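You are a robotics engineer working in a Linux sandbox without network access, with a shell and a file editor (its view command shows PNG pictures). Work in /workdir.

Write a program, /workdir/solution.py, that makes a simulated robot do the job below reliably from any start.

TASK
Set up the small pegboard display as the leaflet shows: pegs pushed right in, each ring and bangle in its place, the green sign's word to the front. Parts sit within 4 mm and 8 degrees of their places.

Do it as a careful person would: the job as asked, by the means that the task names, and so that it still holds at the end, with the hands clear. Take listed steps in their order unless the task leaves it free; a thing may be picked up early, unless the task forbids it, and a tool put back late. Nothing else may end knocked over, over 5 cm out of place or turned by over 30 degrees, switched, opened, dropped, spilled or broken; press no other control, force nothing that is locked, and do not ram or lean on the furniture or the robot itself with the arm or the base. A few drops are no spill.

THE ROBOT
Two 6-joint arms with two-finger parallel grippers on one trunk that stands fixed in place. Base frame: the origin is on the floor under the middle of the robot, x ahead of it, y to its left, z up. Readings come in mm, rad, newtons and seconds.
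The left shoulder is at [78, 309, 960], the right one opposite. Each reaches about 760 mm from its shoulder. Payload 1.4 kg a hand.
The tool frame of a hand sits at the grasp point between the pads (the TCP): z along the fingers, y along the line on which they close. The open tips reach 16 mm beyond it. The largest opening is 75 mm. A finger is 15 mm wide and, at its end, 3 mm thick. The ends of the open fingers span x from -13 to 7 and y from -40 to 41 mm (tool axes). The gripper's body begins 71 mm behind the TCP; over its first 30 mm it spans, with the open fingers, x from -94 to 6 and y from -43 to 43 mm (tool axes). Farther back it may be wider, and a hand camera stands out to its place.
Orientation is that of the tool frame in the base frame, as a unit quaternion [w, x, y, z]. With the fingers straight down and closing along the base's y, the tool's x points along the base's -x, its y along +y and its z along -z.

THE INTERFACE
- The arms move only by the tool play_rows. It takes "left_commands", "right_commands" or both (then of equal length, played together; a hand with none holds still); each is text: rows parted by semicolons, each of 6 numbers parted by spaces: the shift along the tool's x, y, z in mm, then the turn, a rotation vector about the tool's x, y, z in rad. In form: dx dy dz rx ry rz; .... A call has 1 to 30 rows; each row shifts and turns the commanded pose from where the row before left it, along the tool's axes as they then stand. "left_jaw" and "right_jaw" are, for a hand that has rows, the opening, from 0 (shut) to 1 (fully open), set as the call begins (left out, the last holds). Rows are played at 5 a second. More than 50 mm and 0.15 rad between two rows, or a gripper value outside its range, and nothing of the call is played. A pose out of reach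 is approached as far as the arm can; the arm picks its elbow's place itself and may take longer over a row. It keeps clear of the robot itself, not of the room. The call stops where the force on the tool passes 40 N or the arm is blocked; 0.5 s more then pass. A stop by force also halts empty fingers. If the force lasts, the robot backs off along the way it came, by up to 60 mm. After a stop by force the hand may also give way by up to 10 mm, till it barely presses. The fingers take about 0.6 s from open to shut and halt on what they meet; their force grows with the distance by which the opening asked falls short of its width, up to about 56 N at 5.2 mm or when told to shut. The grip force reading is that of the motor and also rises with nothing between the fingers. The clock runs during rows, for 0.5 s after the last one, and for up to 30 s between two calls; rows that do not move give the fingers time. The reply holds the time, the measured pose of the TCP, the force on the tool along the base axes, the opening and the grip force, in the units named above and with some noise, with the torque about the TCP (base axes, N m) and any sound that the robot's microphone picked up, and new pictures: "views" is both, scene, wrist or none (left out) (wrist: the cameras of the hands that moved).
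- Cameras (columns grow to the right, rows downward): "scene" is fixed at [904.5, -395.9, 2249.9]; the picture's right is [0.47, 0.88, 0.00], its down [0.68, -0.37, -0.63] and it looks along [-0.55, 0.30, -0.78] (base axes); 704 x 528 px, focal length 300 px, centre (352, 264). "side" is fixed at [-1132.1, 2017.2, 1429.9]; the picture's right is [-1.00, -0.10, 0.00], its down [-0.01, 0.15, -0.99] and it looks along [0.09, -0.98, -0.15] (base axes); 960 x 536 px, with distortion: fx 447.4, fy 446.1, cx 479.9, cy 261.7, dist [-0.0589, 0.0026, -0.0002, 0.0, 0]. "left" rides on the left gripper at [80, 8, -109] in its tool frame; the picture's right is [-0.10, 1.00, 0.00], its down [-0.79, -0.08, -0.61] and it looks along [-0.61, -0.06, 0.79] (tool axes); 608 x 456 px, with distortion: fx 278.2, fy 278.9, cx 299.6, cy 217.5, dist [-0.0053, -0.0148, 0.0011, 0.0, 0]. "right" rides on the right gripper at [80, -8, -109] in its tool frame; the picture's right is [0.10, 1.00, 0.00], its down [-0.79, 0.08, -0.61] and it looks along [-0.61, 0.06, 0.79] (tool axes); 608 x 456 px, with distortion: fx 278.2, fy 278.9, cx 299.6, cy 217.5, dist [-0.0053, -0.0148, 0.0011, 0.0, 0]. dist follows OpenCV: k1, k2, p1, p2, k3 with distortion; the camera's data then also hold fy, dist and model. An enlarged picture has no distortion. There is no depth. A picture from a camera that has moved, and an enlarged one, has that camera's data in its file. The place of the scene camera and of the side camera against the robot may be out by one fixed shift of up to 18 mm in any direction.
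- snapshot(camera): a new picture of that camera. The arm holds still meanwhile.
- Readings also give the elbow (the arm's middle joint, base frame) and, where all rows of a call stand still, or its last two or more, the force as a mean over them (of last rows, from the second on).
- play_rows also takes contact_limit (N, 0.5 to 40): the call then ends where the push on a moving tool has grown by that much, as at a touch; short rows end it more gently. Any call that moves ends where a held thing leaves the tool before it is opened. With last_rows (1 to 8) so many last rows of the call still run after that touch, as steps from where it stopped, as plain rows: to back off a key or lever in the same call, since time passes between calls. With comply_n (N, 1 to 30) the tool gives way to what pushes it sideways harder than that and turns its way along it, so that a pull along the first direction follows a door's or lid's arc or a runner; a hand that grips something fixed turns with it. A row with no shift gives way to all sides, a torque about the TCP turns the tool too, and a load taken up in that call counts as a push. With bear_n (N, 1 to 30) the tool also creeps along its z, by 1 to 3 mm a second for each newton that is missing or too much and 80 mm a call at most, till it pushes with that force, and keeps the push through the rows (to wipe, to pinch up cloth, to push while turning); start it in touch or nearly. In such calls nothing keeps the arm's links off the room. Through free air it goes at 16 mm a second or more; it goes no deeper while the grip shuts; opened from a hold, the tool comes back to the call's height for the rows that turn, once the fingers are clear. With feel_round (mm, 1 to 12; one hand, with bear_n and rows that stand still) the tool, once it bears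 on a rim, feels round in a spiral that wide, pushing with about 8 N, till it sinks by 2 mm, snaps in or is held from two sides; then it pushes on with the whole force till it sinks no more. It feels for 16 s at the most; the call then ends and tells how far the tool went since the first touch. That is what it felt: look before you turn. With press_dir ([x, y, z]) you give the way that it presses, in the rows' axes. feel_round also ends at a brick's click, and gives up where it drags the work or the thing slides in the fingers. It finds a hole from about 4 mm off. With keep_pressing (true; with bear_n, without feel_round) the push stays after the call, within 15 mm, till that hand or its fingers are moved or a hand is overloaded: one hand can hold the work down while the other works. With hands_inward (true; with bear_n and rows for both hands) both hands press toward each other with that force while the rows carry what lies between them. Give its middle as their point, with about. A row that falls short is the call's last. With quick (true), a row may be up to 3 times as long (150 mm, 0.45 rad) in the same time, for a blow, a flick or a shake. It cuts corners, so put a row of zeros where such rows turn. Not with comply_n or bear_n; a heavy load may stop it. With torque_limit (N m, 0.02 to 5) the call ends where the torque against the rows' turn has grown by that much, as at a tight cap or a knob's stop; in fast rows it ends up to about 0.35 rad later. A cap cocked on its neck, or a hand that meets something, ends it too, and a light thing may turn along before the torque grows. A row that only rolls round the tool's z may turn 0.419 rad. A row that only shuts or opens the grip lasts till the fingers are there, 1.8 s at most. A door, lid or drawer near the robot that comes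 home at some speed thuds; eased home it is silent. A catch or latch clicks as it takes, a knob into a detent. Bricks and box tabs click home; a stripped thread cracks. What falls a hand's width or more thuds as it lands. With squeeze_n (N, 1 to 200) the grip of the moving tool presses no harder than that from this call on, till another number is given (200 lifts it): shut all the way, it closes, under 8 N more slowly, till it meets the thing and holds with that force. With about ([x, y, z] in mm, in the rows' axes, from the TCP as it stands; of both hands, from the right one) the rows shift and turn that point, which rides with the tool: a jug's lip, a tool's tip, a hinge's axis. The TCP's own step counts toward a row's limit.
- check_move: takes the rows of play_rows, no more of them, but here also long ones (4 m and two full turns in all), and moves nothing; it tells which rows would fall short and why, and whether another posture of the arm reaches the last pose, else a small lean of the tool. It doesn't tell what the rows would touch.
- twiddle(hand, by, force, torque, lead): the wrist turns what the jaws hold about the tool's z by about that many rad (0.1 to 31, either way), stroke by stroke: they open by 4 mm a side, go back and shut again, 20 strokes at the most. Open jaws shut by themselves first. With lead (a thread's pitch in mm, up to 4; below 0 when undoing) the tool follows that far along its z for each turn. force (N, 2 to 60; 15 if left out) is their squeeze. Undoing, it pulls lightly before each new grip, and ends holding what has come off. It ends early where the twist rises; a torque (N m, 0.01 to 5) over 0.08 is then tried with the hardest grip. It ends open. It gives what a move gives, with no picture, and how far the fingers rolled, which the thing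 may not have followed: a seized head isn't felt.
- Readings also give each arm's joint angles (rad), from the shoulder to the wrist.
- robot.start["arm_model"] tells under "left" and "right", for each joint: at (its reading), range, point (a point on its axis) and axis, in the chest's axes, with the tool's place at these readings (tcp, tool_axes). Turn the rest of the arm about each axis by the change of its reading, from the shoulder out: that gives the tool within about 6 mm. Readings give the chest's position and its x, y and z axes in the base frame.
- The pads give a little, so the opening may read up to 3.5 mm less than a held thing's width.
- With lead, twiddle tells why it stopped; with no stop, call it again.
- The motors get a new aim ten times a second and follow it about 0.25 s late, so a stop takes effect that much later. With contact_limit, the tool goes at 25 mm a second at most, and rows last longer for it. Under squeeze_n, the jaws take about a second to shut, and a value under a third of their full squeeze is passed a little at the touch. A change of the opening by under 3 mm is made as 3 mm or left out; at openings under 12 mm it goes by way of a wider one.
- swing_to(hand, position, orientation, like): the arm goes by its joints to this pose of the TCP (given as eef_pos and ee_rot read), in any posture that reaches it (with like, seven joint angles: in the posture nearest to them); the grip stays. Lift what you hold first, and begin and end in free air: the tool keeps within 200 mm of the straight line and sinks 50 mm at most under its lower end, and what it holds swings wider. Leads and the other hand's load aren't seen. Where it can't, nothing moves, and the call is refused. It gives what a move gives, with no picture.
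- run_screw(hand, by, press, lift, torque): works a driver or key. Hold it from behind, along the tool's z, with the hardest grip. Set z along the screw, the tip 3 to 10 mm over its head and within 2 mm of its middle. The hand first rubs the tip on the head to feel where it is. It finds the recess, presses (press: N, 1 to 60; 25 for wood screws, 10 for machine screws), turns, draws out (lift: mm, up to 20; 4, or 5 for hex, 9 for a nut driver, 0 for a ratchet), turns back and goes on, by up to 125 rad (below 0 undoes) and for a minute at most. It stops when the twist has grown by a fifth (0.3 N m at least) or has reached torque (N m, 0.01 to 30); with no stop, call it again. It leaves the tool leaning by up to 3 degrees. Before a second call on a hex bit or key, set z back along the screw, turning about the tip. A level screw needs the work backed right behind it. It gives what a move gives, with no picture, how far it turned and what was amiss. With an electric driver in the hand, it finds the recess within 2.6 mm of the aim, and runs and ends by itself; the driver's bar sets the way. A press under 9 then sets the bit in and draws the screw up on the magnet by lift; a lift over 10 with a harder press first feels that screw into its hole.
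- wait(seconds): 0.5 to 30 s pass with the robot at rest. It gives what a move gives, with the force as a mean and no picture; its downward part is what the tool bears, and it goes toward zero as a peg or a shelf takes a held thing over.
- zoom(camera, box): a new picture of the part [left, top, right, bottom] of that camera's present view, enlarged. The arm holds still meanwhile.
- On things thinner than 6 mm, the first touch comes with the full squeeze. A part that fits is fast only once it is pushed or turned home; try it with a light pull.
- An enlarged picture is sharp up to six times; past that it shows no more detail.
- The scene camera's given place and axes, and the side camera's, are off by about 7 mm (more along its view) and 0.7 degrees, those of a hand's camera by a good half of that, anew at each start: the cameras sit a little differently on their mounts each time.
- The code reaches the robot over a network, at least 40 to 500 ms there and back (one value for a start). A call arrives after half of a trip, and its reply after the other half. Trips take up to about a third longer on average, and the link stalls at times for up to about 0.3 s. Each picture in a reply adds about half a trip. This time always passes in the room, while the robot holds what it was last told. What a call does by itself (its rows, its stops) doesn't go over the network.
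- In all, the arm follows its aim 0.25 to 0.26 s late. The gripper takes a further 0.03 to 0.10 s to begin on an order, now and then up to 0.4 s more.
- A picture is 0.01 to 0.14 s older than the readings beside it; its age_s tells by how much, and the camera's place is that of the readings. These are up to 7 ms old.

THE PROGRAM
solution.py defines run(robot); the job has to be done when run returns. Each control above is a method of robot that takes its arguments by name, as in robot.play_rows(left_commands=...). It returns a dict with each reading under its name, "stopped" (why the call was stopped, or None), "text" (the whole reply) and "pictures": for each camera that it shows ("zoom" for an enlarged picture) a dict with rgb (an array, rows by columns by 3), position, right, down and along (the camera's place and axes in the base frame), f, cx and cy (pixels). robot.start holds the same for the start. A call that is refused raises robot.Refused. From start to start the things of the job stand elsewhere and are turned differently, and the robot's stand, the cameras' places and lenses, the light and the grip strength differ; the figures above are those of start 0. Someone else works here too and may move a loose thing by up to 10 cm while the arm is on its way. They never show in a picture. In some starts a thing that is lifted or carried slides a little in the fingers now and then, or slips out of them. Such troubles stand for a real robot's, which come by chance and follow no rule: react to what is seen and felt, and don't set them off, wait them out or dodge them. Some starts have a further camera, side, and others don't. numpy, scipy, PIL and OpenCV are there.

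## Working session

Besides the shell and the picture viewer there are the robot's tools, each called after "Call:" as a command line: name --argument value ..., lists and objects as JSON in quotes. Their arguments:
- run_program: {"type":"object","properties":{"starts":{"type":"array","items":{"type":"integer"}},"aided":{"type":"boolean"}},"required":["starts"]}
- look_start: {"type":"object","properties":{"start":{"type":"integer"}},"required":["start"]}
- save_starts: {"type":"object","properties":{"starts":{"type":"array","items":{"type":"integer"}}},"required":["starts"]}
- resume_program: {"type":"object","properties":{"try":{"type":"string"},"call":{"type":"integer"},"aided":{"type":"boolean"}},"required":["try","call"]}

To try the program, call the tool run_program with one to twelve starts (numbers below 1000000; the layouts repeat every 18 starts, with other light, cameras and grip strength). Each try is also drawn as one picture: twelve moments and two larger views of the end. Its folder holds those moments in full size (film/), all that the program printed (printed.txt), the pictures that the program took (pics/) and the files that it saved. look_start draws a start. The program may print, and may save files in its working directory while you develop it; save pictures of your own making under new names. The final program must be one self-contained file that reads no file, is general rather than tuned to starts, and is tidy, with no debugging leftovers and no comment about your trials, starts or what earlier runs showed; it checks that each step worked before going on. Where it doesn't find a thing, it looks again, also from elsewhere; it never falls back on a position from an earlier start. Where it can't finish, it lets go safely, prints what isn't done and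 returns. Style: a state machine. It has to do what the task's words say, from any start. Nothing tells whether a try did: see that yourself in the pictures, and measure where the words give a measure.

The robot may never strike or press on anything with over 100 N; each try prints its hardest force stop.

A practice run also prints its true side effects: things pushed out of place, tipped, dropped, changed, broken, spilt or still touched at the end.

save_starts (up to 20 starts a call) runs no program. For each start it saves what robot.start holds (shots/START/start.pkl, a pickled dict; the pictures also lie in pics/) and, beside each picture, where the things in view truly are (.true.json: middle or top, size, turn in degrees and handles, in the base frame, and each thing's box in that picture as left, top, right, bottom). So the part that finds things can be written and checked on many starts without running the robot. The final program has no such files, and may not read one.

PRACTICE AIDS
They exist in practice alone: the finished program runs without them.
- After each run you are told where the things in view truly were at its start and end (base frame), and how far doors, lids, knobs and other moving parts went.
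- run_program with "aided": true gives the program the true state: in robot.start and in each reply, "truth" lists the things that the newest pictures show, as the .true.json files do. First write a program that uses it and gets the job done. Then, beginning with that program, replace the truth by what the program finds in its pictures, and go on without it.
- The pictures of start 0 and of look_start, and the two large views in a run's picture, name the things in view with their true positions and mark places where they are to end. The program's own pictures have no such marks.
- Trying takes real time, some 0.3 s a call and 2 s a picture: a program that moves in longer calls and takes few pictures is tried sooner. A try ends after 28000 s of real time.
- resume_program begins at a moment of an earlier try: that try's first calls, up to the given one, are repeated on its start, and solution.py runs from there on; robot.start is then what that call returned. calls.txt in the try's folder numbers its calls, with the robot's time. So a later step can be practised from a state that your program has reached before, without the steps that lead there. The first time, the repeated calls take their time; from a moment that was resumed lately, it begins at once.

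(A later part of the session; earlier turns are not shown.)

```bash
cd /workdir; cat dev/job.py
```

```text
from act import *
from collections import Counter
from contextlib import suppress
from enum import Enum, auto
from itertools import product
#BEGIN


# ---------------------------------------------------------------- the job

SURVEY = {
    "right": [[-0.34, -0.23, 2.52, 0.54, 0.75, 1.67], [0.59, 0.58, 1.29, 0.74, 1.14, 1.46],
              [1.01, 0.34, 1.33, 1.12, 1.49, 0.37], [0.29, 0.54, 1.17, 1.2, 1.81, -0.19],
              [0.88, 0.69, 0.84, 1.11, 1.96, -1.36], [0.56, 0.32, 1.38, 1.26, 2.06, -1.69],
              [1.35, -0.16, 2.02, 1.26, 2.31, -1.6], [1.34, -0.8, 2.34, 0.92, 2.13, -1.59],
              [1.1, 0.21, 2.22, 0.79, 2.3, -1.15], [1.24, 0.33, 2.3, -0.3, 2.42, -1.72],
              [0.72, 0.09, 2.54, -0.3, 2.03, -1.58], [0.4, -0.3, 2.2, 0.6, 1.57, 0.0]],
    "left": [[0.39, -0.24, 2.05, 0.85, 2.32, -1.57], [0.22, 0.09, 1.68, 1.29, 2.26, -1.71],
             [-0.62, 0.72, 0.9, 0.99, 1.86, -1.77], [-0.85, 0.55, 1.0, 1.27, 1.69, 0.12],
             [-0.16, 0.28, 1.16, 1.33, 1.53, 0.3], [-1.4, 0.34, 1.31, 1.33, 1.03, 1.41],
             [-0.87, 0.57, 1.12, 0.8, 1.27, 1.72], [-1.3, 0.21, 1.67, 1.27, 0.93, 1.53],
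             [-1.12, 0.48, 2.11, -0.05, 0.72, 1.59], [-1.4, 0.1, 2.35, -0.2, 1.0, 1.3],
             [-1.32, -0.5, 2.25, 1.13, 0.77, 1.6], [-0.7, -0.5, 2.0, 0.9, 1.57, 0.0]]}
# Until the bench has been seen, the arms keep out of where low things, the board and the leaflet may stand.
UNSEEN = [Box(shift(665, 0, 750), (535, 1000, 50)), Box(shift(515, 325, 845), (315, 175, 145)),
          Box(shift(885, 0, 840), (315, 1000, 140))]
PATIENCE = 8
# For things that are lowered into place: the heights (mm) at which they are centred, and the push (N) that seats them.
DESCENTS = {"shelf": ((6, 1.5, -1), 0), "ring": ((19, 9, 1.5), 2), "cone": ((7, 2.5, -0.5), 1), "bangle": ((3, 0), 0)}
# The pegs droop, which brings what stands on them forward; so it is nudged toward the board (mm) before it is let go.
NUDGES = {"shelf": 3.5, "cone": 2.0}
# By how many millimetres and degrees a thing may be off at the first go.
LIMITS = {"peg": (2.0, 6.5), "ring": (2.8, 5.5), "cone": (3.2, 4.5), "bangle": (2.6, 6.5)}


def parked(arm):
    return np.array([0.6 * arm.sign, -0.6, 1.9, 1.2, np.pi / 2, 0])


class Goal:
    """Where a thing is to go: its final pose on another thing, or a pose at which it rests on the bench."""

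    def __init__(self, thing, host, local):
        self.thing, self.host, self.local, self.final = thing, host, local, host is not None
        self.placed, self.done, self.picks, self.misses, self.allowance = False, False, 0, 0, np.zeros(3)

    @property
    def place(self):
        return self.local if self.host is None else self.host.pose @ self.local

    def station(self, board):
        return destination(self.thing, self.place, board) if self.final else lying(self.thing, self.place)

    def aim(self, tool):
        """The shift off its place with which the thing is let go, in the axes of what it goes on.

        A bangle tends toward the side of the camera."""
        if not self.final:
            return np.zeros(3)
        R = self.host.pose[:3, :3]
        if self.thing.family == "bangle":
            return R @ ((self.allowance - 1.6 * R.T @ tool[:3, 0]) * [0, 1, 0])
        return R @ [1.0 * (self.thing.kind == "shelf"), 0, 0]

    def misfit(self):
        """Distance (mm) and angle (degrees) of the thing from its place."""
        off = inv(self.place) @ self.thing.pose
        if isinstance(self.thing.shape, Turned):
            angle = np.degrees(np.arccos(min(abs(off[2, 2]) if self.thing.shape.bore else off[2, 2], 1)))
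        else:
            angle = min(np.degrees(np.linalg.norm(log((off @ like)[:3, :3]))) for like in self.thing.likes())
        return np.linalg.norm(off[:3, 3]), angle

    def sits(self, leniency):
        """Whether the thing is in its place; with a leniency of 1 the limits are nearly those of the task."""
        limits = np.array(LIMITS.get(self.thing.family, (2.8, 6.5)))
        return bool(np.all(self.misfit() < limits + min(leniency, 1) * ((3.8, 7.8) - limits)))


def leaflet(bench):
    """The steps of the leaflet in their order."""
    board = bench.board
    return ([Goal(board, bench.foot, SEAT)]
            + [Goal(peg, board, peg_place(hole)) for peg, hole in zip(bench.all("peg"), PEG_HOLES)]
            + [Goal(bench.shelf, board, SHELF_PLACE)]
            + [Goal(cone, bench.shelf, recess) for cone, recess in zip(bench.all("cone"), RECESSES)]
            + [Goal(ring, cone, RING_PLACE) for ring, cone in zip(bench.all("ring"), bench.all("cone"))]
            + [Goal(bangle, board, bangle_place(bangle.kind)) for bangle in bench.all("bangle")]
            + [Goal(bench.sign, board, SIGN_PLACE)])


class State(Enum):
    SURVEY = auto()
    PREPARE = auto()
    SLIDE = auto()
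    CHOOSE = auto()
    PICK = auto()
    CARRY = auto()
    HAND_OVER = auto()
    PLACE = auto()
    PRESS = auto()
    CHECK = auto()
    RECOVER = auto()
    SEARCH = auto()
    INSPECT = auto()
    FINISH = auto()


class Job:
    """The state machine. Each state is the method of its name and returns the next state."""

    def __init__(self, robot):
        self.arms = left, right = [Arm(robot, "left"), Arm(robot, "right")]
        left.other, right.other = right, left
        self.bench, self.steps = None, []
        self.step = self.goal = self.like = self.meeting = self.viewer = self.trouble = self.missing = None
        self.corners, self.course, self.aside, self.prepared, self.inspected, self.slides = None, [], None, False, False, 0
        self.exits, self.troubles, self.visits = {left: [], right: []}, Counter(), Counter()

    def run(self, state=State.SURVEY):
        while state is not None:
            state = self.enter(state)

    def enter(self, state):
        self.visits[self.step] += 1
        if self.visits[self.step] > 15 * PATIENCE:
            state = State.FINISH
        try:
            return getattr(self, state.name.lower())()
        except Trouble as trouble:
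            print("%s: %s" % (state.name.lower(), trouble))
            self.trouble = trouble
            return None if state is State.FINISH else State.RECOVER

    # ------------------------------------------------------------ helpers of the states

    def withdraw(self, arm):
        """Backs out of a tight place by the way that was noted on coming in."""
        exits, self.exits[arm] = self.exits[arm], []
        for T, then in zip(exits, exits[1:] + exits[-1:]):
            move(arm, T)
            if len(arm.load) and np.linalg.norm((then - T)[:2, 3]) > 10:
                arm.settle(T, (0, 0, 10), 1.5, 10.0, tries=5)

    def park(self, arm):
        self.withdraw(arm)
        if np.abs(arm.q - parked(arm)).max() > 0.15:
            arm.go(parked(arm), self.bench.solids())

    def travel(self, arm, goal):
        """Takes an arm, with what it holds, by a free way to a pose or posture."""
        held = next((t for t in self.bench.things if t.holder is arm), None)
        self.withdraw(arm)
        if not any(t.holder is arm.other for t in self.bench.things):
            self.park(arm.other)
        if held is self.bench.board:
            arm.go(goal, self.bench.solids(), 20.0, upright=held.local[:3, 2])
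        else:
            arm.go(goal, self.bench.solids(), 35.0)

    def stand_by(self, arm):
        """Takes the board that an arm holds out of the way."""
        q = upright_postures(arm, self.bench.board.held_by(), [340 * arm.sign])
        if len(q):
            self.travel(arm, q[np.argmax(np.minimum(100 * arm.room(q), arm.clearance(q, self.bench.solids())))])

    def planned_board(self):
        """The pose that the board has or will have in the foot."""
        if self.bench.board.carrier is self.bench.foot:
            return self.bench.board.pose
        return (standing(self.corners[-1]) if self.corners else self.bench.foot.pose) @ SEAT

    def step_of(self, thing):
        return next(step for step in self.steps if step.thing is thing)

    def transfer(self, ease=0.0):
        """The planner for the thing in turn; if that is only being moved aside, it plans ahead for its real turn."""
        bench, thing, B = self.bench, self.step.thing, self.planned_board()
        if self.aside is None:
            return Transfer(bench, self.arms, thing, self.step.station(B), ease=ease)
        F = B @ inv(SEAT)
        feet = [F] if bench.board.carrier is bench.foot else [F, drifted(F)]
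        T = dict(display(bench, F))[thing]
        return Transfer(bench, self.arms, thing, destination(thing, T, B), later(bench, feet, thing), ease)

    def approach(self, arm, thing, grip, station, like):
        """Brings the open hand round a thing, looking at it on the way; tells whether it had stayed in its place."""
        self.withdraw(arm)
        arm.escape(self.bench.solids())
        arm.grip(grip.opening, rows=2)
        seen = thing is self.missing
        for hover in (1, 0):
            before, stops = thing.pose, station().backed(station().poses[like] @ grip.pose)
            if hover:
                self.travel(arm, stops[hover])
                viewer = self.watcher(arm, thing, before, -0.2) if thing is self.bench.board else arm
            else:
                move(arm, stops[hover])
            self.exits[arm] = list(stops[1:])
            shows = (track if hover else sight)(self.bench, thing, [picture(viewer, around(thing, 40 if hover else 15))])
            seen = seen or shows
            if shows is False or not (hover or seen):
                raise Lost(thing)
            if np.linalg.norm(thing.pose[:3, 3] - before[:3, 3]) > 7:
                return False
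        tool = station().poses[like] @ grip.pose
        self.exits[arm] = list(station().backed(tool))
        back = unit(self.exits[arm][0][:3, 3] - tool[:3, 3])
        thing.missed.append(tool)
        if thing.kind == "foot":
            close_in(arm, moved(tool, 8 * back), back)
            move(arm, tool, 4.0, learn=0)
        else:
            close_in(arm, tool, back)
        return True

    def inspect_hand(self, thing):
        """Measures how a thing sits in the hand. The board is too near the hand's camera for that."""
        view = picture(thing.holder, around(thing, 10))
        if not holds(thing.holder, thing.grip):
            raise Lost(thing)
        if thing is not self.bench.board:
            track(self.bench, thing, [view])
        bear(self.bench, thing)

    def view_from(self, point, direction, distance, screens):
        """Brings the camera of an empty hand to see a point from about a direction; returns that arm."""
        free = [arm for arm in self.arms if not any(t.holder is arm for t in self.bench.things)]
        free.sort(key=lambda arm: np.linalg.norm(arm.base[:3, 3] - point - distance * unit(direction)))
        for hiding, arm in product((screens, []), free):
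            q = vantage(arm, point, direction, distance, self.bench.solids(), hiding)
            if q is not None:
                self.travel(arm, q)
                return arm
        raise Trouble("no camera gets the view that is needed")

    def watcher(self, arm, thing, T, slant=0.4):
        """Brings the other hand's camera to face the board or the sign at T, which an arm's own camera sees only edge-on."""
        other, tall = arm.other, thing is self.bench.board
        front = T[:3, 0] * np.sign(T[:3, 0] @ (other.base - T)[:3, 3])
        direction = front + slant * other.sign * np.cross(front, UP) + (0.5 if tall else 0.1) * UP
        q = vantage(other, apply(T, (0, 0, -60 if tall else -30)), direction, 290.0, self.bench.solids(), [])
        if q is None:
            raise Trouble("the other hand cannot see the %s" % thing.kind)
        self.withdraw(other)
        other.go(q, self.bench.solids())
        return other

    def observe(self, viewer, goal, again=False):
        """Measures a thing near its place and the thing that it goes on, both in one picture; tells whether it shows."""
        thing, host, bench = goal.thing, goal.host, self.bench
        points = np.vstack([around(thing, 8), apply(goal.place, CORNERS * (thing.shape.half + 8))])
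        if host is bench.board:
            span = [9, 135, 90] if thing is bench.sign else [9, 55, 55]
            points = np.vstack([points, apply(host.pose, CORNERS * span + goal.local[:3, 3] * [0, 1, 1])])
        if host in bench.riders(bench.shelf):
            points = np.vstack([points, around(bench.shelf, 4)])
        view = picture(viewer, points)
        if thing.holder and not holds(thing.holder, thing.grip):
            raise Lost(thing)
        for bearer in (bench.board, bench.shelf):
            if host in bench.riders(bearer)[1:]:
                track(bench, bearer, [view])
        # From above, and past the ring in the hand, a cone shows only that it is there, not how it stands.
        topped = thing.kind == "ring" and thing.holder and host is not None
        if host is not None and not (topped and again):
            local = host.local
            if track(bench, host, [view]) is False:
                raise Lost(host)
            host.local = local if topped else host.local
        shows = track(bench, thing, [view])
        if thing.holder and shows is False:
            raise Lost(thing)
        return shows

    # ------------------------------------------------------------ the states

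    def survey(self):
        left, right = self.arms
        rounds, views = self.troubles[None], []
        if not rounds:
            left.follow([left.q - [0, 0.3, 0, 0, 0, 0]])
        left.go(parked(left), UNSEEN)
        for arm in (right, left):
            for q in SURVEY[arm.name]:
                # Each further round looks from somewhat other places.
                others = q + np.random.default_rng(rounds).normal(0, 0.12 * (rounds > 0), (40, 6))
                good = (arm.clearance(others, UNSEEN) > 15) & (arm.room(others) > 0.1) & (arm.apart(others) > 50)
                arm.go(others[good.argmax()] if good.any() else q, UNSEEN)
                views.append(picture(arm))
            arm.go(parked(arm), UNSEEN)
        calibrate(views)
        balance(views)
        things = [Thing(kind, T) for kind, T in inventory(views)]
        missing = Counter({kind: COUNTS.get(kind, 1) for kind in KINDS}) - Counter(t.kind for t in things)
        if missing:
            raise Trouble("not seen: " + ", ".join(missing))
        self.bench = Bench(things, views)
        self.steps = leaflet(self.bench)
        for arm in self.arms:
            arm.postures = easy_postures(arm)
        return State.PREPARE

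    def prepare(self):
        """Gets the foot to where the arms reach all of the display, and fetches what the display would shut in."""
        bench, here = self.bench, spot_of(self.bench.foot.pose)
        self.step, self.aside = self.steps[0], None
        for lead in self.arms[::side_of(bench.foot.pose) if self.slides else 1]:
            if self.corners is None:
< truncated lines 310-410 >
...ing.held_by()])[0]
        if np.isfinite(costs.min()):
            like = int(costs.argmin())
            self.goal, self.like = (self.step, like) if plan.final else (Goal(thing, None, plan.goal.poses[like]), 0)
            return State.PLACE
        cost, *self.meeting = plan.handing(thing.holder, thing.held_by())
        return State.HAND_OVER if np.isfinite(cost) else None

    def hand_over(self):
        bench, thing, (posture, grip, like) = self.bench, self.step.thing, self.meeting
        giver, taker = thing.holder, thing.holder.other
        self.travel(giver, posture)
        self.inspect_hand(thing)
        tool = thing.pose @ like @ grip.pose
        taker.grip(grip.opening, rows=2)
        self.travel(taker, tool @ shift(z=-55))
        self.exits[taker] = [tool @ shift(z=-55)]
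        if thing is not bench.board and not track(bench, thing, [picture(taker, around(thing, 10))]):
            raise Lost(thing)
        tool = thing.pose @ like @ grip.pose
        close_in(taker, tool, -tool[:3, 2], 1.0)
        taker.grip(0)
        if not holds(taker, grip):
            taker.grip(grip.opening)
            raise Trouble("the other hand misses the %s" % thing.kind)
        opening, self.exits[taker] = thing.grip.opening, []
        attach(bench, thing, thing.pose @ like, taker, grip)
        unload(giver)
        taker.rest()
        giver.grip(opening)
        self.exits[giver] = [giver.pose @ shift(z=-55)]
        self.park(giver)
        return State.CARRY

    def place(self):
        bench, goal, thing = self.bench, self.goal, self.goal.thing
        arm = thing.holder

        def station():
            return goal.station(self.planned_board())

        def stops():
            return [moved(station().poses[self.like] @ inv(thing.local), d) for d in station().way]

        self.travel(arm, stops()[1])
        viewer = self.watcher(arm, thing, goal.place) if goal.final and thing.kind in ("board", "sign") else arm
        planned = thing.local
        self.observe(viewer, goal)
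        if differ(planned, thing.local, 10, 10):
            raise Trouble("the %s has shifted in the hand" % thing.kind)
        self.exits[arm], first = stops()[1:], goal.place
        move(arm, stops()[0])
        for _ in range(3):
            self.observe(viewer, goal, True)
            if differ(first, goal.place, 9, 180):
                raise Trouble("the place of the %s has moved" % thing.kind)
            if np.linalg.norm(thing.pose[:3, 3] - (stops()[0] @ thing.local)[:3, 3]) < 4.0:
                break
            arm.settle(stops()[0], thing.local[:3, 3], 1.5, 30.0)
        self.exits[arm] = stops()
        place = moved(station().poses[self.like], goal.aim(arm.pose))
        if goal.final and thing is bench.board:
            seat_board(arm, thing, place)
            self.sink_board(arm, viewer, goal)
        elif goal.final and thing is bench.sign:
            seat_sign(arm, thing, place)
            self.centre_sign(arm, viewer, goal)
        elif goal.final and thing.kind == "peg":
            seat_peg(bench, arm, thing, lambda: station().poses[self.like])
        else:
            lower(arm, thing, place, *DESCENTS[thing.family] if goal.final else ())
        if goal.final and thing.kind in NUDGES:
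            move(arm, moved(place @ inv(thing.local), NUDGES[thing.kind] * bench.board.pose[:3, 0] - UP), 3.0, learn=0)
        unload(arm)
        arm.rest()
        if thing.kind in LEANS and not goal.final:
            thing.put(shift(*apply(thing.pose, thing.shape.z[0] * UP)[:2], TABLE - thing.shape.z[0]))
        else:
            thing.put(goal.place if goal.final and thing.kind != "peg" else thing.pose, goal.host)
        goal.placed, self.inspected, self.viewer = True, False, viewer
        self.exits[arm] = list(station().backed(arm.pose))
        arm.grip(thing.grip.opening)
        if goal.final and thing.kind == "peg":
            return State.PRESS
        self.withdraw(arm)
        if goal.final:
            return State.CHECK
        self.viewer = None
        if self.observe(arm, goal) is False:
            raise Lost(thing)
        return State.CHOOSE

    def press(self):
        """Pushes a peg right in, with the hand that has just had it if there is one."""
        bench, step, arm = self.bench, self.step, self.viewer
        if arm is None or not self.exits[arm]:
            station = step.station(bench.board.pose)
            costs = np.array([rate(arm, PRESSING, station, bench.solids(step.thing), 0.7) for arm in self.arms])
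            if np.isinf(costs.min()):
                raise Trouble("no hand gets at the peg")
            side, way, like = np.unravel_index(costs.argmin(), costs.shape)
            arm, hovers = self.arms[side], list(station.backed(station.poses[like] @ PRESSING[way].pose))
            self.travel(arm, hovers[1])
            arm.grip(PRESSING[way].opening, rows=2)
            self.exits[arm] = hovers
            self.observe(arm, step)
        press_peg(bench, arm, step.thing, step.place, min(1.5 * step.misses, 4))
        step.thing.put(step.place, step.host)
        self.withdraw(arm)
        self.viewer, self.inspected = arm, False
        return State.CHECK

    def sink_board(self, arm, viewer, goal):
        """Sees to it that the board is so deep in the slot that it can be let go."""
        board, foot = goal.thing, goal.host
        for last in (False, False, True):
            if (board.pose - goal.place)[2, 3] < 20:
                # A board that is in the slot has drawn the foot along.
                foot.put(standing(spot_of(board.pose @ inv(SEAT))))
            self.observe(viewer, goal)
            height = (board.pose - goal.place)[2, 3]
            if last or not 4 < height < 24:
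                break
            rock_down(arm, board, goal.place)
        if differ(board.pose, goal.place, 13, 4):
            raise Trouble("the board has not gone into the slot")

    def centre_sign(self, arm, viewer, goal):
        """Slides the sign along the board's edge to the middle and presses it down."""
        sign = goal.thing
        for _ in range(3):
            self.observe(viewer, goal)
            off = (inv(goal.place) @ sign.pose)[:3, 3]
            if off[2] > 7:
                raise Trouble("the sign does not straddle the board")
            if abs(off[1]) < 1.0:
                break
            axes = goal.place[:3, :3].T
            arm.settle(moved(goal.place @ inv(sign.local), UP), sign.local[:3, 3], 0.7, 40.0, axes * [[0.3], [1], [0.3]], 6)
        arm.forces = {"press": (sign.local[:3, 3], -3 * UP)}
        arm.rest()

    def check(self):
        """Measures whether a thing that has been let go sits in its place.

        Cones and rings show that only from the front, and a lean toward the camera only in a second look from aside."""
        step, thing, viewer, self.viewer = self.step, self.step.thing, self.viewer, None
        side, stacked = (-1) ** self.troubles[step], thing.kind in ("cone", "ring")
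        if viewer is None or stacked or not self.observe(viewer, step):
            if not self.observe(self.facing(step, 0.5 * side), step):
                raise Lost(thing)
        if stacked and not step.sits(step.misses / 4):
            self.observe(self.facing(step, -1.2 * side), step)
        step.done = step.sits(step.misses / 4) or step.misses >= 6
        for seated in [s for s in self.steps if s.thing.kind == "cone" and s.done and s.sits(1)]:
            # The recess tells better than the picture how a cone stands in it.
            seated.thing.put(seated.place @ shift(NUDGES["cone"] / 2), seated.host)
        return State.CHOOSE if step.done else self.redo(step)

    def facing(self, step, slant):
        """Brings a camera in front of the place of a step; returns its arm."""
        point = apply(step.place, -36 * UP * (step.thing.kind == "peg"))
        direction = self.planned_board()[:3, :3] @ (-1, slant, 0.6)
        return self.view_from(point, direction, 220.0, self.bench.screens(step.thing, step.host))

    def redo(self, step):
        print("the %s is off by %.1f mm and %.0f degrees" % (step.thing.kind, *step.misfit()))
        self.step, step.done, step.misses = step, False, step.misses + 1
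        step.placed = step.thing.kind == "peg" and step.misfit()[0] < 13
        step.allowance = np.clip(step.allowance - 0.6 * (inv(step.host.pose) @ step.thing.pose - step.local)[:3, 3], -3, 3)
        return State.PRESS if step.placed else State.CHOOSE

    def inspect(self):
        """Measures all mounted parts with both cameras at once; those that seem amiss are checked again."""
        bench, board, seen = self.bench, self.bench.board, {}
        self.step = None
        for arm in self.arms:
            self.park(arm)
        for arm in self.arms:
            direction = board.pose[:3, :3] @ (-1, 0.55 * arm.sign, 0.4)
            q = vantage(arm, apply(board.pose, (-30, 0, 15)), direction, 290.0, bench.solids(), TRUNK)
            if q is not None:
                arm.go(q, bench.solids())
                if not track(bench, board, [picture(arm, around(board, 10))]):
                    raise Lost(board)
                seen[arm] = board.pose
        for step in [s for s in self.steps[1:] if s.done and seen]:
            for thing in [step.host] * (step.thing.kind == "ring") + [step.thing]:
                if step.thing.kind != "cone":
                    views = [picture(arm, around(thing, 14)).corrected(board.pose @ inv(B)) for arm, B in seen.items()]
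                    shows = track(bench, thing, views)
            if shows is False or not step.sits(0.6):
                step.done, step.misses = False, max(step.misses, 3)
        self.inspected = True
        return State.CHOOSE

    def recover(self):
        """Backs out, and goes on from where things now are."""
        self.troubles[self.step] += 1
        if self.troubles[self.step] > PATIENCE:
            return State.FINISH
        if self.bench is None:
            return State.SURVEY
        for thing in [t for t in self.bench.things if t.holder]:
            arm = thing.holder
            arm.forces.pop("press", None)
            arm.rest(2)
            if not holds(arm, thing.grip):
                self.let_go(thing)
                step, self.trouble = self.step_of(thing), Lost(thing)
                if step.misfit()[0] < 20:
                    thing.put(step.place, step.host)
                    step.placed = True
        for arm in self.arms:
            self.withdraw(arm)
        self.viewer = None
        if self.bench.board.holder and differ(self.bench.foot.pose, standing(self.course[-1]), 12, 4):
            self.prepared, self.corners = False, None
        if isinstance(self.trouble, Lost) and not self.trouble.thing.holder:
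            self.missing = self.trouble.thing
            return State.SEARCH
        return self.resume()

    def resume(self):
        return State.CARRY if self.step and self.step.thing.holder else State.CHOOSE

    def search(self):
        """Looks for a missing thing: at its place if it was mounted, round about, and then all over the bench."""
        bench = self.bench
        thing = bench.board if self.missing is bench.board.carrier else self.missing
        if thing.carrier is not None and self.still_mounted(thing):
            return self.resume()
        here = np.r_[thing.pose[:2, 3], TABLE + KINDS[thing.kind][2][0][1]]
        rise, distance = (0.4, 330.0) if thing is bench.board else (1.0, 260.0)
        near = tuple(here[[0, 0, 1, 1]] + np.array([-1, 1, -1, 1]) * (130 + thing.shape.half.max()))
        close = [(here, direction) for direction in ((-0.3, 0, rise), (-0.6, -0.7, rise), (-0.6, 0.7, rise))]
        wide = [(np.array([x, y, TABLE]), (-0.3, -y / 600, 1)) for y in (-330, -110, 110, 330) for x in (300, 600)]
        views = []
        for area, lookouts in ((near, close), (BENCH, wide)):
            for point, direction in lookouts:
                with suppress(Trouble):
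                    views.append(picture(self.view_from(point, direction, distance, bench.screens(thing))))
            if views and relocate(bench, thing, views, area):
                break
        else:
            raise Lost(thing)
        for step in self.steps:
            if step.thing is thing and thing.carrier is None:
                step.placed = step.done = False
        if thing is bench.foot and bench.board.carrier is not thing:
            self.prepared, self.corners = False, None
        self.missing = next((t for t in bench.riders(thing)[1:] if thing.carrier is None and not track(bench, t, views)), None)
        if self.missing is None:
            self.missing = thing
            return self.resume()
        return State.SEARCH

    def still_mounted(self, thing):
        """Looks from the front whether a thing is at its place after all."""
        bench = self.bench
        bearers = [t for t in (bench.board, bench.shelf, *bench.all("cone")) if thing in bench.riders(t)[1:]]
        for side in (0.1, -0.6, 0.6):
            with suppress(Trouble):
                direction = self.planned_board()[:3, :3] @ (-1, side, 0.5)
                arm = self.view_from(thing.pose[:3, 3], direction, 290.0, bench.screens(thing, *bearers))
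                shows = [track(bench, t, [picture(arm, around(t, 25))]) for t in bearers + [thing]]
                if shows[-1]:
                    return True
        return False

    def finish(self):
        """Sets down whatever is still held, takes the hands away and tells what is left undone."""
        for thing in [t for t in (self.bench.things if self.bench else []) if t.holder]:
            self.let_go(thing)
        for arm in self.arms if self.bench else []:
            with suppress(Trouble):
                self.park(arm)
        for step in self.steps:
            if not (step.done and step.sits(1)):
                print("not done: the %s is not in its place" % step.thing.kind)

    def let_go(self, thing):
        """Opens the hand that has had a thing; unless it is empty, that is done at a free place on the bench."""
        arm = thing.holder
        if arm.gap > 3:
            with suppress(Trouble):
                self.put_down(thing)
        thing.put(thing.pose)
        unload(arm)
        arm.grip(thing.grip.opening)

    def put_down(self, thing):
        bench, arm = self.bench, thing.holder
        places = [bench.racked] if thing is bench.board else free_spots(thing, bench.solids(), bench.foot.pose)
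        rests = Station([T @ thing.likes() for T in places], [42 * UP])
        costs = rate(arm, [thing.held_by()], rests, bench.solids(), 1.2)[0]
        if np.isfinite(costs.min(initial=np.inf)):
            self.travel(arm, moved(rests.poses[costs.argmin()] @ inv(thing.local), 42 * UP))
            lower(arm, thing, rests.poses[costs.argmin()])
            self.exits[arm] = list(rests.backed(arm.pose))


def run(robot):
    Job(robot).run()
```

```bash
cd /workdir; sed -n 305,415p dev/job.py
```

```text
        """Gets the foot to where the arms reach all of the display, and fetches what the display would shut in."""
        bench, here = self.bench, spot_of(self.bench.foot.pose)
        self.step, self.aside = self.steps[0], None
        for lead in self.arms[::side_of(bench.foot.pose) if self.slides else 1]:
            if self.corners is None:
                self.corners = foot_plan(bench, lead, 0.6 + 0.2 * self.slides)
        if self.corners is None:
            raise Trouble("there is no place for the foot at which the arms reach all of the display")
        while self.corners and np.all(np.abs(spot_gap(here, self.corners[0])) < np.array([5, 7, 2]) * (1 + self.slides / 10)):
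            self.corners.pop(0)
        self.course = [here]
        for corner in self.corners:
            self.course += list(sweep(self.course[-1], corner)[1:])
        blocked = in_the_way(bench, rim_gaps([self.course[2:]]), 8)[1] if len(self.course) > 2 else {}
        F, keep_out = standing(self.course[-1]), [Box(S, FOOT.half + 10) for S in standing(self.course[::-2])]
        for step in sorted(self.steps[1:], key=lambda s: (not blocked.get(s.thing, False), -s.thing.shape.half.max())):
            if blocked.get(step.thing) or (step.picks < 2 and taking(bench, self.arms, F, step.thing) > SHUT_IN):
                if Transfer(bench, self.arms, step.thing, None, ease=0.5).can_take():
                    self.step, self.aside = step, keep_out
                    return State.PICK
        self.prepared = not self.corners
        return State.CHOOSE if self.prepared else State.SLIDE

    def slide(self):
        bench, foot = self.bench, self.bench.foot
        self.slides += 1
        arm, grip, n = stroke(bench, self.arms, self.course)
        corners, self.corners = self.corners, None
        if arm is None or self.slides > 3 * PATIENCE:
            raise Trouble("no hand can slide the foot")
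        if self.approach(arm, foot, grip, lambda: Station(foot.pose, [0 * UP]), 0):
            arm.grip(0)
            if holds(arm, grip):
                drag(arm, foot, grip, self.course[:n])
            unload(arm)
            arm.grip(grip.opening)
            self.exits[arm] = [moved(arm.pose, d) for d in ABOVE]
            self.withdraw(arm)
            if not track(bench, foot, [picture(arm)]):
                raise Lost(foot)
            if np.all(np.abs(spot_gap(spot_of(foot.pose), self.course[n - 1])) < (15, 15, 8)):
                passed = [any(np.allclose(spot_gap(c, spot), 0) for spot in self.course[:n]) for c in corners[:-1]]
                self.corners = corners[sum(passed):]
        return State.PREPARE

    def choose(self):
        if not self.prepared:
            return State.PREPARE
        self.step, self.aside = next((s for s in self.steps if not s.done), None), None
        if self.step is not None and self.step.placed:
            return State.CHECK
        # Once the bangles hang, the parts under them are out of reach.
        if not self.inspected and (self.step is None or self.step.thing is self.bench.all("bangle")[0]):
            return State.INSPECT
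        if self.step is None:
            return State.FINISH
        thing, *riders = self.bench.riders(self.step.thing)
        if riders and thing is self.bench.board:
            return State.FINISH
        if riders:
            self.step, self.aside = self.step_of(riders[-1]), []
        return State.CARRY if self.step.thing.holder else State.PICK

    def pick(self):
        bench, thing, plan = self.bench, self.step.thing, self.transfer(min(self.troubles[self.step] / 2, 1))
        self.step.picks += 1
        thing.visited.append(thing.pose[:3, 3])
        best = plan.pick() if self.aside is None else (np.inf, None, None, None)
        if np.isinf(best[0]) or thing.missed:
            best = min(best, plan.by_rest(self.aside).pick(), key=lambda choice: choice[0])
        arm, grip, like = best[1:]
        if arm is None:
            raise Lost(thing, "no hand can take the %s")
        if not self.approach(arm, thing, grip, lambda: source(bench, thing)[0], like):
            return State.PICK
        station = source(bench, thing)[0]
        arm.grip(0, grip.squeeze)
        if not holds(arm, grip):
            arm.grip(grip.opening)
            raise Lost(thing)
        attach(bench, thing, station.poses[like], arm, grip)
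        thing.missed.pop()
        self.step.placed = self.step.done = False
        self.exits[arm] = [moved(arm.pose, d) for d in station.way]
        self.withdraw(arm)
        return State.CARRY

    def carry(self):
        """Measures how the thing sits in the hand and decides how it gets on from there."""
        thing, plan = self.step.thing, self.transfer(min(0.7 + self.troubles[self.step] / 4, 1.2))
        arm = thing.holder
        self.inspect_hand(thing)
        state = self.aside is None and self.prepared and self.way_on(plan)
        if not state and thing is self.bench.board:
            self.prepared, self.corners, self.troubles[self.step] = False, None, self.troubles[self.step] + 1
            self.stand_by(arm)
            return State.PREPARE if self.troubles[self.step] < PATIENCE else State.FINISH
        state = state or self.way_on(plan.by_rest(self.aside))
        if not state:
            raise Trouble("the %s cannot be set down" % thing.kind)
        return state

    def way_on(self, plan):
        """The state that takes the held thing on to the goal of a transfer, if there is one."""
        thing = plan.thing
        costs = plan.placing(thing.holder, [thing.held_by()])[0]
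        if np.isfinite(costs.min()):
            like = int(costs.argmin())
            self.goal, self.like = (self.step, like) if plan.final else (Goal(thing, None, plan.goal.poses[like]), 0)
            return State.PLACE
        cost, *self.meeting = plan.handing(thing.holder, thing.held_by())
```

```bash
cd /workdir; cat dev/act.py
```

```text
from plan import *
#BEGIN


# ---------------------------------------------------------------- looking

# How freely a mounted thing may shift (mm) along and turn (degrees) about the display's axes.
PLAY = {"board": (3, 3, 1, 0.3, 1.5, 1), "peg": (4, 0.3, 0.3, 0.1, 1.2, 0.8), "shelf": (3, 0.7, 0.7, 0.5, 2, 1),
        "cone": (2, 2, 0.7, 2, 2, 0.1), "ring": (0.7, 0.7, 2.5, 4, 4, 0.1), "bangle": (4, 1, 0.7, 0.1, 3, 5),
        "sign": (0.7, 4, 1.5, 1.5, 2, 0.5)}
# The same for things that are held, in the tool's axes.
HELD_PLAY = {"peg": (1.2, 0.6, 1.2, 2.5, 5, 0.1), "bangle": (2, 0.8, 2, 4, 2.5, 1.5), "cone": (1.2, 0.6, 1.2, 0.6, 0.8, 0.6)}


class Lost(Trouble):
    """A thing is not where it was thought to be."""

    def __init__(self, thing, text="the %s is not where it was"):
        super().__init__(text % thing.kind)
        self.thing = thing


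def around(thing, margin):
    return apply(thing.pose, CORNERS * (thing.shape.half + margin))


def picture(arm, points=None):
    """A picture from the hand at rest, enlarged round some points if they are given."""
    arm.rest(2)
    if points is not None:
        wide = View(arm, arm.robot.start["pictures"][arm.name])
        pixels = np.clip(wide.project(points), 0, wide.size)
        half = np.clip(np.max(np.ptp(pixels, axis=0) / wide.size), 1 / 6, 1) * wide.size / 2
        middle = np.clip((pixels.min(0) + pixels.max(0)) / 2, half, wide.size - half)
        if half[0] < 0.42 * wide.size[0]:
            box = [int(v) for v in np.r_[middle - half, middle + half]]
            return View(arm, arm.robot.zoom(camera=arm.name, box=box)["pictures"]["zoom"])
    return View(arm, arm.robot.snapshot(camera=arm.name)["pictures"][arm.name])


def looseness(bench, thing, viewer, reach):
    """How freely a thing may shift (mm) and turn (degrees) along and about the axes of a frame, and that frame."""
    if thing.holder:
        play = HELD_PLAY.get(thing.family, (2, 0.8, 2, 1.5, 2.5, 1.5))
        return play if thing.holder is viewer else (2, 2, 2, 1.5, 1.5, 1.5), thing.holder.pose @ shift(z=8)
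    if thing.carrier is None:
        return resting_play(thing.kind, thing.pose, reach)
    pivot = apply(thing.pose, {"board": (0, 0, -105), "peg": (0, 0, 28)}.get(thing.family, (0, 0, 0)))
    scale = max(reach / 9, 1) ** np.array([1, 1, 0, 0, 0, 1]) if thing is bench.board else 1
    return np.multiply(PLAY[thing.family], scale), pose(bench.foot.pose[:3, :3], pivot)


def sight(bench, thing, views, reach=6.0):
    """Refits a thing where it is thought to be; tells whether the pictures bear it out, or None if it is hidden."""
    ringed = thing.kind == "cone" and len(bench.riders(thing)) > 1
    T, screens = thing.pose, bench.screens(*bench.riders(thing) if ringed else [thing], size=0)
    play, frame = looseness(bench, thing, views[0].arm, reach)

    def variants(best):
        """Other poses to start from: a held thing may have swivelled or slid between the pads, long things also fit
        fairly well when slid along, a cone may stand on the rim of its recess, and holes are found only from close by."""
        S, slips, poor = best.pose, [], best.merit < (0.55 if ringed else 0.88 if thing.kind == "shelf" else 0.7)
        if thing.holder and (thing.kind == "peg" or poor):
            slips = [turn("y", a) for a in (-16, -8, 8, 16)]
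            if poor:
                slips += [turn("y", a) for a in (-32, -24, 24, 32)] + [shift(-6), shift(6), shift(z=6), shift(z=12)]
                slips += [turn("x", a) for a in (-4, 4) if thing.kind == "peg"]
            slips = [frame @ slip @ inv(frame) @ T for slip in slips]
        if thing.kind == "peg":
            return slips + [S @ shift(z=z) for z in (-5, 5)]
        if thing.kind == "cone" and thing.carrier is bench.shelf:
            return [T @ shift(z=-22) @ turn(axis, a) @ shift(z=24) for axis in "xy" for a in (-9, 9)]
        if thing.carrier is bench.foot:
            ticks = 7 * np.arange(-(reach // 7), reach // 7 + 1)
            return [T @ shift(x, y) for x in ticks for y in ticks]
        slides = (-30, -20, -10, 10, 20, 30) if thing.carrier is None else (-6, 6) * (thing.kind == "sign")
        return slips + [S @ shift(y=y) for y in slides if thing.shape.half[1] > 60]

    # Between the fingers the glossy cone shows hardly any colour.
    colour = None if ringed or (thing.kind == "cone" and thing.holder) else thing.colour
    found = careful_fit(RINGED if ringed else thing.shape, colour, T, views, play, reach, screens, frame, variants)
    away = np.linalg.norm(found.pose[:3, 3] - T[:3, 3])
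    if found.seen < 24:
        return None
    if found.merit < 0.48 + np.clip(0.03 * (away - 3), 0, 0.2):
        return False
    if thing.holder is views[0].arm and thing.kind != "peg":
        # A part that is half hidden is measured worse than it was in free air.
        thing.seen = max(thing.seen, found.seen)
        if found.seen < 0.8 * thing.seen and away < 4:
            return True
    if thing.carrier is bench.foot:
        bench.foot.put(standing(spot_of(found.pose @ inv(SEAT))))
    thing.put(found.pose, thing.carrier)
    return True


def track(bench, thing, views, reach=6.0):
    """Sights a thing, and widens the search as long as the pictures speak against it."""
    shows = sight(bench, thing, views, reach)
    if shows is False and reach < (20 if thing.shape.half.max() > 100 else 12):
        return track(bench, thing, views, reach + min(reach, 8) + 2)
    return shows


def relocate(bench, thing, views, area):
    """Searches an area of the bench for a thing that has been moved or has fallen; tells whether it was found."""
    others = [t.pose[:3, 3] for t in bench.things if t is not thing and t.kind == thing.kind]
    screens, best, T = bench.screens(*bench.riders(thing)), 0.55, None
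    for way in range(len(KINDS[thing.kind][2])):
        for found in find(thing.kind, views, area, len(others) + 1, screens, way=way):
            if all(np.linalg.norm(found.pose[:3, 3] - p) > 15 for p in others):
                fits = [refine(thing.kind, found.pose, [view], screens, 3.0) for view in views]
                support = sum(f.support * f.seen for f in fits) / (sum(f.seen for f in fits) + 15)
                if support > best:
                    best, T = support, found.pose
    if T is None:
        return False
    if thing.kind == "sign":
        T = faced(T, views, screens)
    if thing.carrier is bench.foot:
        T = max(T @ thing.likes(), key=lambda S: S[:3, 0] @ thing.pose[:3, 0])
        bench.foot.put(standing(spot_of(T @ inv(SEAT))))
    thing.put(T, bench.foot if thing.carrier is bench.foot else None)
    return True


def vantage(arm, point, direction, distance, solids, screens):
    """A posture from which the hand's camera sees a point from about a direction and a distance."""
    random = np.random.default_rng(2)
    n = 4000
    back = unit(unit(np.array(direction, float)) + random.normal(0, 0.3, (n, 3)))
    away = distance * random.uniform(0.8, 1.4, n)
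    across = unit(np.cross(back, random.normal(0, 1, (n, 3))))
    cameras = np.tile(np.eye(4), (n, 1, 1))
    cameras[:, :3] = np.stack([across, np.cross(-back, across), -back, point + away[:, None] * back], -1)
    q = arm.solve(cameras @ turn("x", -20) @ inv(arm.mount))
    cost = np.sum((back - unit(np.array(direction, float))) ** 2, 1) * 8 + np.log(away / distance) ** 2 * 6 + 0.1 * np.abs(q[:, 5])
    order = np.array([k for k in np.argsort(cost) if arm.room(q[k]) > 0.08][:300], int)
    if len(order):
        order = order[(arm.clearance(q[order], solids) > 24) & (arm.apart(q[order]) > 40)]
    for k in order:
        if not hidden(cameras[k, :3, 3], point[None], screens)[0]:
            return q[k]
    return None


# ---------------------------------------------------------------- handling

FRICTION = 0.42
WEIGHTS = {"foot": 7.5, "board": 5.7, "shelf": 0.65, "sign": 0.9, "bangle": 0.2}


def holds(arm, grip):
    return grip.width - 4.5 < arm.gap < grip.width + 3


def attach(bench, thing, T, arm, grip):
    """Notes that an arm has taken a thing which lay at T; the pads have centred it."""
    local = inv(arm.pose) @ T
    local[1, 3] -= apply(local, grip.pose[:3, 3])[1]
    thing.put(arm.pose @ local, arm)
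    thing.grip, thing.seen = grip, 0
    thing.tried[arm, grip] += 1
    bear(bench, thing)


def bear(bench, thing):
    """Has the arm allow for the bulk and the weight of what it holds."""
    arm = thing.holder
    arm.load = np.vstack([rider.balls(inv(arm.pose) @ rider.pose) for rider in bench.riders(thing)])
    arm.forces = {"weight": (thing.local[:3, 3], WEIGHTS.get(thing.family, 0.1) * UP)}


def unload(arm):
    arm.load, arm.forces = np.zeros((0, 4)), {}


def move(arm, goal, step=15.0, **options):
    """Moves straight to a pose; a stop on the way is a trouble."""
    if not arm.line(goal, step, **options) or arm.short_of(goal):
        raise Trouble("the %s arm was held up" % arm.name)


def yield_to(arm, goal, step=4.0):
    """Aims at a pose without leading the joints, so that what the hand touches can guide it."""
    if not arm.send(arm.spaced([arm.aim(arm.to_read(arm.solve(goal)))], step)):
        raise Trouble("the %s arm was stopped" % arm.name)


def close_in(arm, goal, back, tolerance=1.2):
    """Brings the fingers exactly to a pose, from a direction; if they land on something, they back off and aim anew."""
    for again, limit in ((False, 3.5), (True, 6.0)):
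        if again:
            move(arm, moved(arm.pose, 9 * back), 10.0)
            arm.settle(moved(goal, 11 * back), (0, 0, 10), 1.5, 25.0)
        move(arm, moved(goal, 3 * back), 10.0)
        if arm.settle(goal, (0, 0, 10), tolerance, 25.0) < limit:
            return
    raise Trouble("the fingers of the %s hand do not get to their place" % arm.name)


def tilted(thing, place, vertex, shift_by, about_x, about_y):
    """The tool pose with the held thing near its place, tilted about one of its vertices."""
    return place @ pose(p=np.add(vertex, shift_by)) @ turn("x", about_x) @ turn("y", about_y) @ pose(p=-vertex) @ inv(thing.local)


def seat_board(arm, board, place):
    """Puts one corner of the tilted board into the slot, against its corner, and then rights the board."""
    vertex = np.array([-9, 130 * arm.sign, -117.5])
    tip, weight = apply(board.local, vertex), arm.forces["weight"]

    def at(x, y, depth, about_x, about_y):
        return tilted(board, place, vertex, (x, y * arm.sign, 28 - depth), -about_x * arm.sign, -about_y)

    move(arm, at(4, -5, -8, 3, 10))
    arm.settle(at(4, -5, -8, 3, 10), tip, 1.5, 100)
    move(arm, at(4, -5, 8, 3, 10), 3.0, learn=0)
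    arm.forces["press"] = (tip, place[:3, :3] @ [-1.5, 1.5 * arm.sign, -1.5])
    for step in ((8, 3, 10), (9, 3, 7), (11, 3, 4), (13, 3, 2), (14, 3, 0), (15, 2, 0), (17, 1, 0), (22, 0, 0), (30, 0, 0)):
        yield_to(arm, at(0, 0, *step))
    arm.forces = {"weight": weight}
    yield_to(arm, at(0, 0, 40, 0, 0))
    arm.forces = {"press": (np.zeros(3), -12 * UP)}
    arm.rest()


def rock_down(arm, board, place):
    """Holds a board that binds right over its slot and rocks it, so that it goes down."""
    home, arm.forces = place @ inv(board.local), {"press": (np.zeros(3), -2 * UP)}
    arm.rest()
    wiggle(arm, np.zeros(3), moved(home, (arm.pose - home)[2, 3] * UP), moved(home, -2 * UP), place[:3, :2].T, 4.0)
    arm.rest(2)


def seat_sign(arm, sign, place):
    """Lays the front lip of the tilted sign against the board's face and then rights the sign."""
    side = np.sign(inv(sign.local)[1, 3] - 100 * inv(sign.local)[1, 2] + 1e-6)
    vertex = np.array([-9.8, 70 * side, -22.3])
    tip = apply(sign.local, vertex)

    def at(x, depth, about_x, about_y):
        return tilted(sign, place, vertex, (x, 0, 14 - depth), -about_x * side, -about_y)

    move(arm, at(-5, -4, 2, 13))
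    arm.settle(at(-5, -4, 2, 13), tip, 0.8, 70)
    for step in ((-5, 5.5, 2, 13), (3.5, 6, 2, 13), (3.5, 6.5, 2, 7), (3, 7.5, 2, 2), (3, 8, 2, 0), (2, 9, 1, 0),
                 (1.5, 11, 0, 0), (0.8, 13, 0, 0)):
        move(arm, at(*step), 3.0, learn=0)


def give(bench, peg):
    """How far the board may lean back at the height of a peg before it stands firm."""
    return 2.0 + 0.03 * (peg.pose[2, 3] - bench.foot.pose[2, 3])


def sunk(peg, view, place):
    """How deep a peg is in its hole, told by how much of its thin end shows against the board."""
    near, z = unit(apply(inv(peg.pose), view.eye) * [1, 1, 0]), np.arange(23.5, 38.6, 0.5)
    lines = [apply(peg.pose, 4.9 * near + z[:, None] * UP), apply(peg.pose, 7 * near + (z[:, None] - 22) * UP),
             apply(place, circle(21.5 * UP, *np.eye(3)[:2], 15.0, len(z))[0])]
    end, body, board = tint(view.sample(view.blurred(0.5), np.array(lines))) * [0.3, 1, 1]
    showing = np.linalg.norm(end - np.median(board, 0), axis=1) - np.linalg.norm(end - np.median(body, 0), axis=1)
    return 38.8 - z[np.cumsum(np.r_[0, showing[:-1]]).argmax()]


def wiggle(arm, point, start, end, across, sway, phase=0.0, rows=28):
    """Goes from one pose to another while the wrist sways a point of the tool to all sides in the plane of two axes."""
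    n = np.arange(1, rows + 1)
    heading, size = phase + np.pi * n / rows, sway * np.sin(np.pi * n / 3.5)
    path = arm.solve(np.array([moved(end, max(0, 1 - 1.4 * k / rows) * (start - end)[:3, 3]) for k in n]))
    levers = across @ jacobian(arm.base, arm.q, apply(arm.pose, point))[:3, 3:5]
    path[:, 3:5] += np.c_[np.cos(heading), np.sin(heading)] * size[:, None] @ np.linalg.pinv(levers, 0.15).T
    commands = arm.lead(path)[0][1::2]
    if not arm.send(np.vstack([arm.spaced(commands[:1], 30.0), commands[1:]])):
        raise Trouble("the %s arm was stopped" % arm.name)


def seat_peg(bench, arm, peg, place):
    """Rubs the peg's tip lightly on the hole and works it in; after a miss it backs off and aims anew.

    place() gives the peg's present place. Positions are those of the tip, from the mouth of the hole."""
    def at(position):
        return place() @ pose(p=position - 17.3 * UP) @ inv(peg.local)

    def tip():
        return apply(peg.local, (0, 0, 38.8))

    def look():
        view = picture(arm, apply(peg.pose, CORNERS * [60, 60, 42] + [0, 0, 10]))
        if not holds(arm, peg.grip):
            raise Lost(peg)
        if not track(bench, bench.board, [view]):
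            raise Lost(bench.board)
        sight(bench, peg, [view], 4.0)
        return view, apply(inv(place()) @ arm.pose, tip()) - 21.5 * UP

    # One camera tells the distance along its line of sight least well; a touch shows where the face seems to be.
    face, drift = -0.9, np.zeros(3)
    for attempt in range(7):
        move(arm, at(-5 * UP), 6.0, learn=0)
        ray = 21.5 * UP - apply(inv(place()), look()[0].eye)
        mouth = face * ray / ray[2]
        arm.settle(at(mouth - 1.5 * UP), tip(), 0.7, 20.0, tries=7)
        start, reached, stalls = mouth - drift, 0.0, 0
        arm.forces["press"] = (tip(), 1.0 * place()[:3, 2])
        while stalls < (3 if reached else 1):
            end = start + UP * (min(6.5, 17.5 - reached) if reached else give(bench, peg) / 2)
            wiggle(arm, tip(), at(start), at(end), place()[:3, :2].T, 3.3 + 0.3 * attempt + stalls, 0.9 * (attempt + stalls))
            view, start = look()
            depth = sunk(peg, view, place())
            if min(depth, start[2] + 1.5) > 12:
                return
            entered = depth > 2.9 or (min(depth, start[2]) > 1.1 and np.hypot(*start[:2]) < 1.6)
            stalls, reached = (0, depth) if entered and depth > reached + 1 else (stalls + 1, reached)
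        del arm.forces["press"]
        move(arm, moved(arm.pose, -(reached + 4) * place()[:3, 2]), 3.0, learn=0)
        if not reached:
            face = (face + np.clip(start[2], -2.5, 1.5)) / 2
            drift = np.clip(0.5 * drift + 0.3 * (start - mouth), -2, 2) * [1, 1, 0]
    raise Trouble("a peg does not find its hole")


def press_peg(bench, arm, peg, place, extra):
    """Pushes a peg right in with the tips of the shut fingers, which sway so that it does not bind."""
    axis, R, tip = place[:3, 2], arm.pose[:3, :3], np.array([5.0, 0, 16])
    home = pose(R, apply(place, (0, 0, -39)) - 1.5 * UP - R @ tip)
    clear = moved(home, (min((inv(place) @ peg.pose)[2, 3], 0) - 3.5) * axis)
    move(arm, moved(clear, -7 * axis))
    arm.grip(0, rows=4)
    arm.settle(clear, tip, 1.0, 10.0)
    wiggle(arm, tip, clear, moved(home, (0.6 * give(bench, peg) + extra) * axis), place[:3, :2].T, 1.5, rows=21)


def lower(arm, thing, place, heights=(4.0, 0.0), push=0.0):
    """Brings the held thing down to its place, centring it at each of some heights, and pushes it on (N)."""
    goal, middle = place @ inv(thing.local), thing.local[:3, 3]
    move(arm, moved(goal, (heights[0] + 2) * UP), 6.0)
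    for height in heights:
        limit, tries = (2.5 + 0.1 * height, 10) if height > 0 else (4.0, 3)
        if all(arm.settle(moved(goal, height * UP), middle, 0.8, 30.0, np.diag([1, 1, 0.6]), tries) > limit for _ in range(2)):
            raise Trouble("the %s does not come down to its place" % thing.kind)
    if push:
        arm.forces["press"] = (middle, -push * UP)
        arm.rest(3)


def drag(arm, foot, grip, way):
    """Slides the pinched foot along a way of spots. The arm bears part of its weight and makes up for the friction."""
    soles, ahead, aim = CORNERS[::2] * [50, 135, 17], np.zeros(3), spot_of(foot.pose)
    local = inv(arm.pose) @ foot.pose
    lift = 3.0 if abs(grip.pose[1, 3]) > 60 else 5.0
    shares = np.maximum(WEIGHTS["foot"] - lift * (1 + soles[:, 1] * grip.pose[1, 3] / 135 ** 2), 0) / 4
    for spot in list(way[4:-2:4]) + [way[-1]] * 3:
        headings = unit(apply(standing(spot), soles) - apply(foot.pose, soles))
        arm.forces = dict(enumerate(zip(apply(local, soles), FRICTION * shares[:, None] * headings)))
        arm.forces["weight"] = (np.array([0, 0, 12.0]), lift * UP)
        path = arm.solve(standing(sweep(aim, spot + ahead)[1:]) @ inv(local))
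        if arm.room(path).min() < -0.02 or not arm.follow(path, 6.0, learn=0):
            return
        aim = spot + ahead
        foot.put(standing(spot_of(arm.pose @ local)))
        lag = spot_gap(spot_of(foot.pose), spot)
        if not holds(arm, grip) or np.any(np.abs(lag) > [35, 35, 14]):
            return
        if np.all(spot == way[-1]) and np.all(np.abs(lag) < [3, 4, 1.2]):
            return
        ahead = np.clip(ahead + 0.8 * lag, [-20, -20, -10], [20, 20, 10])
```

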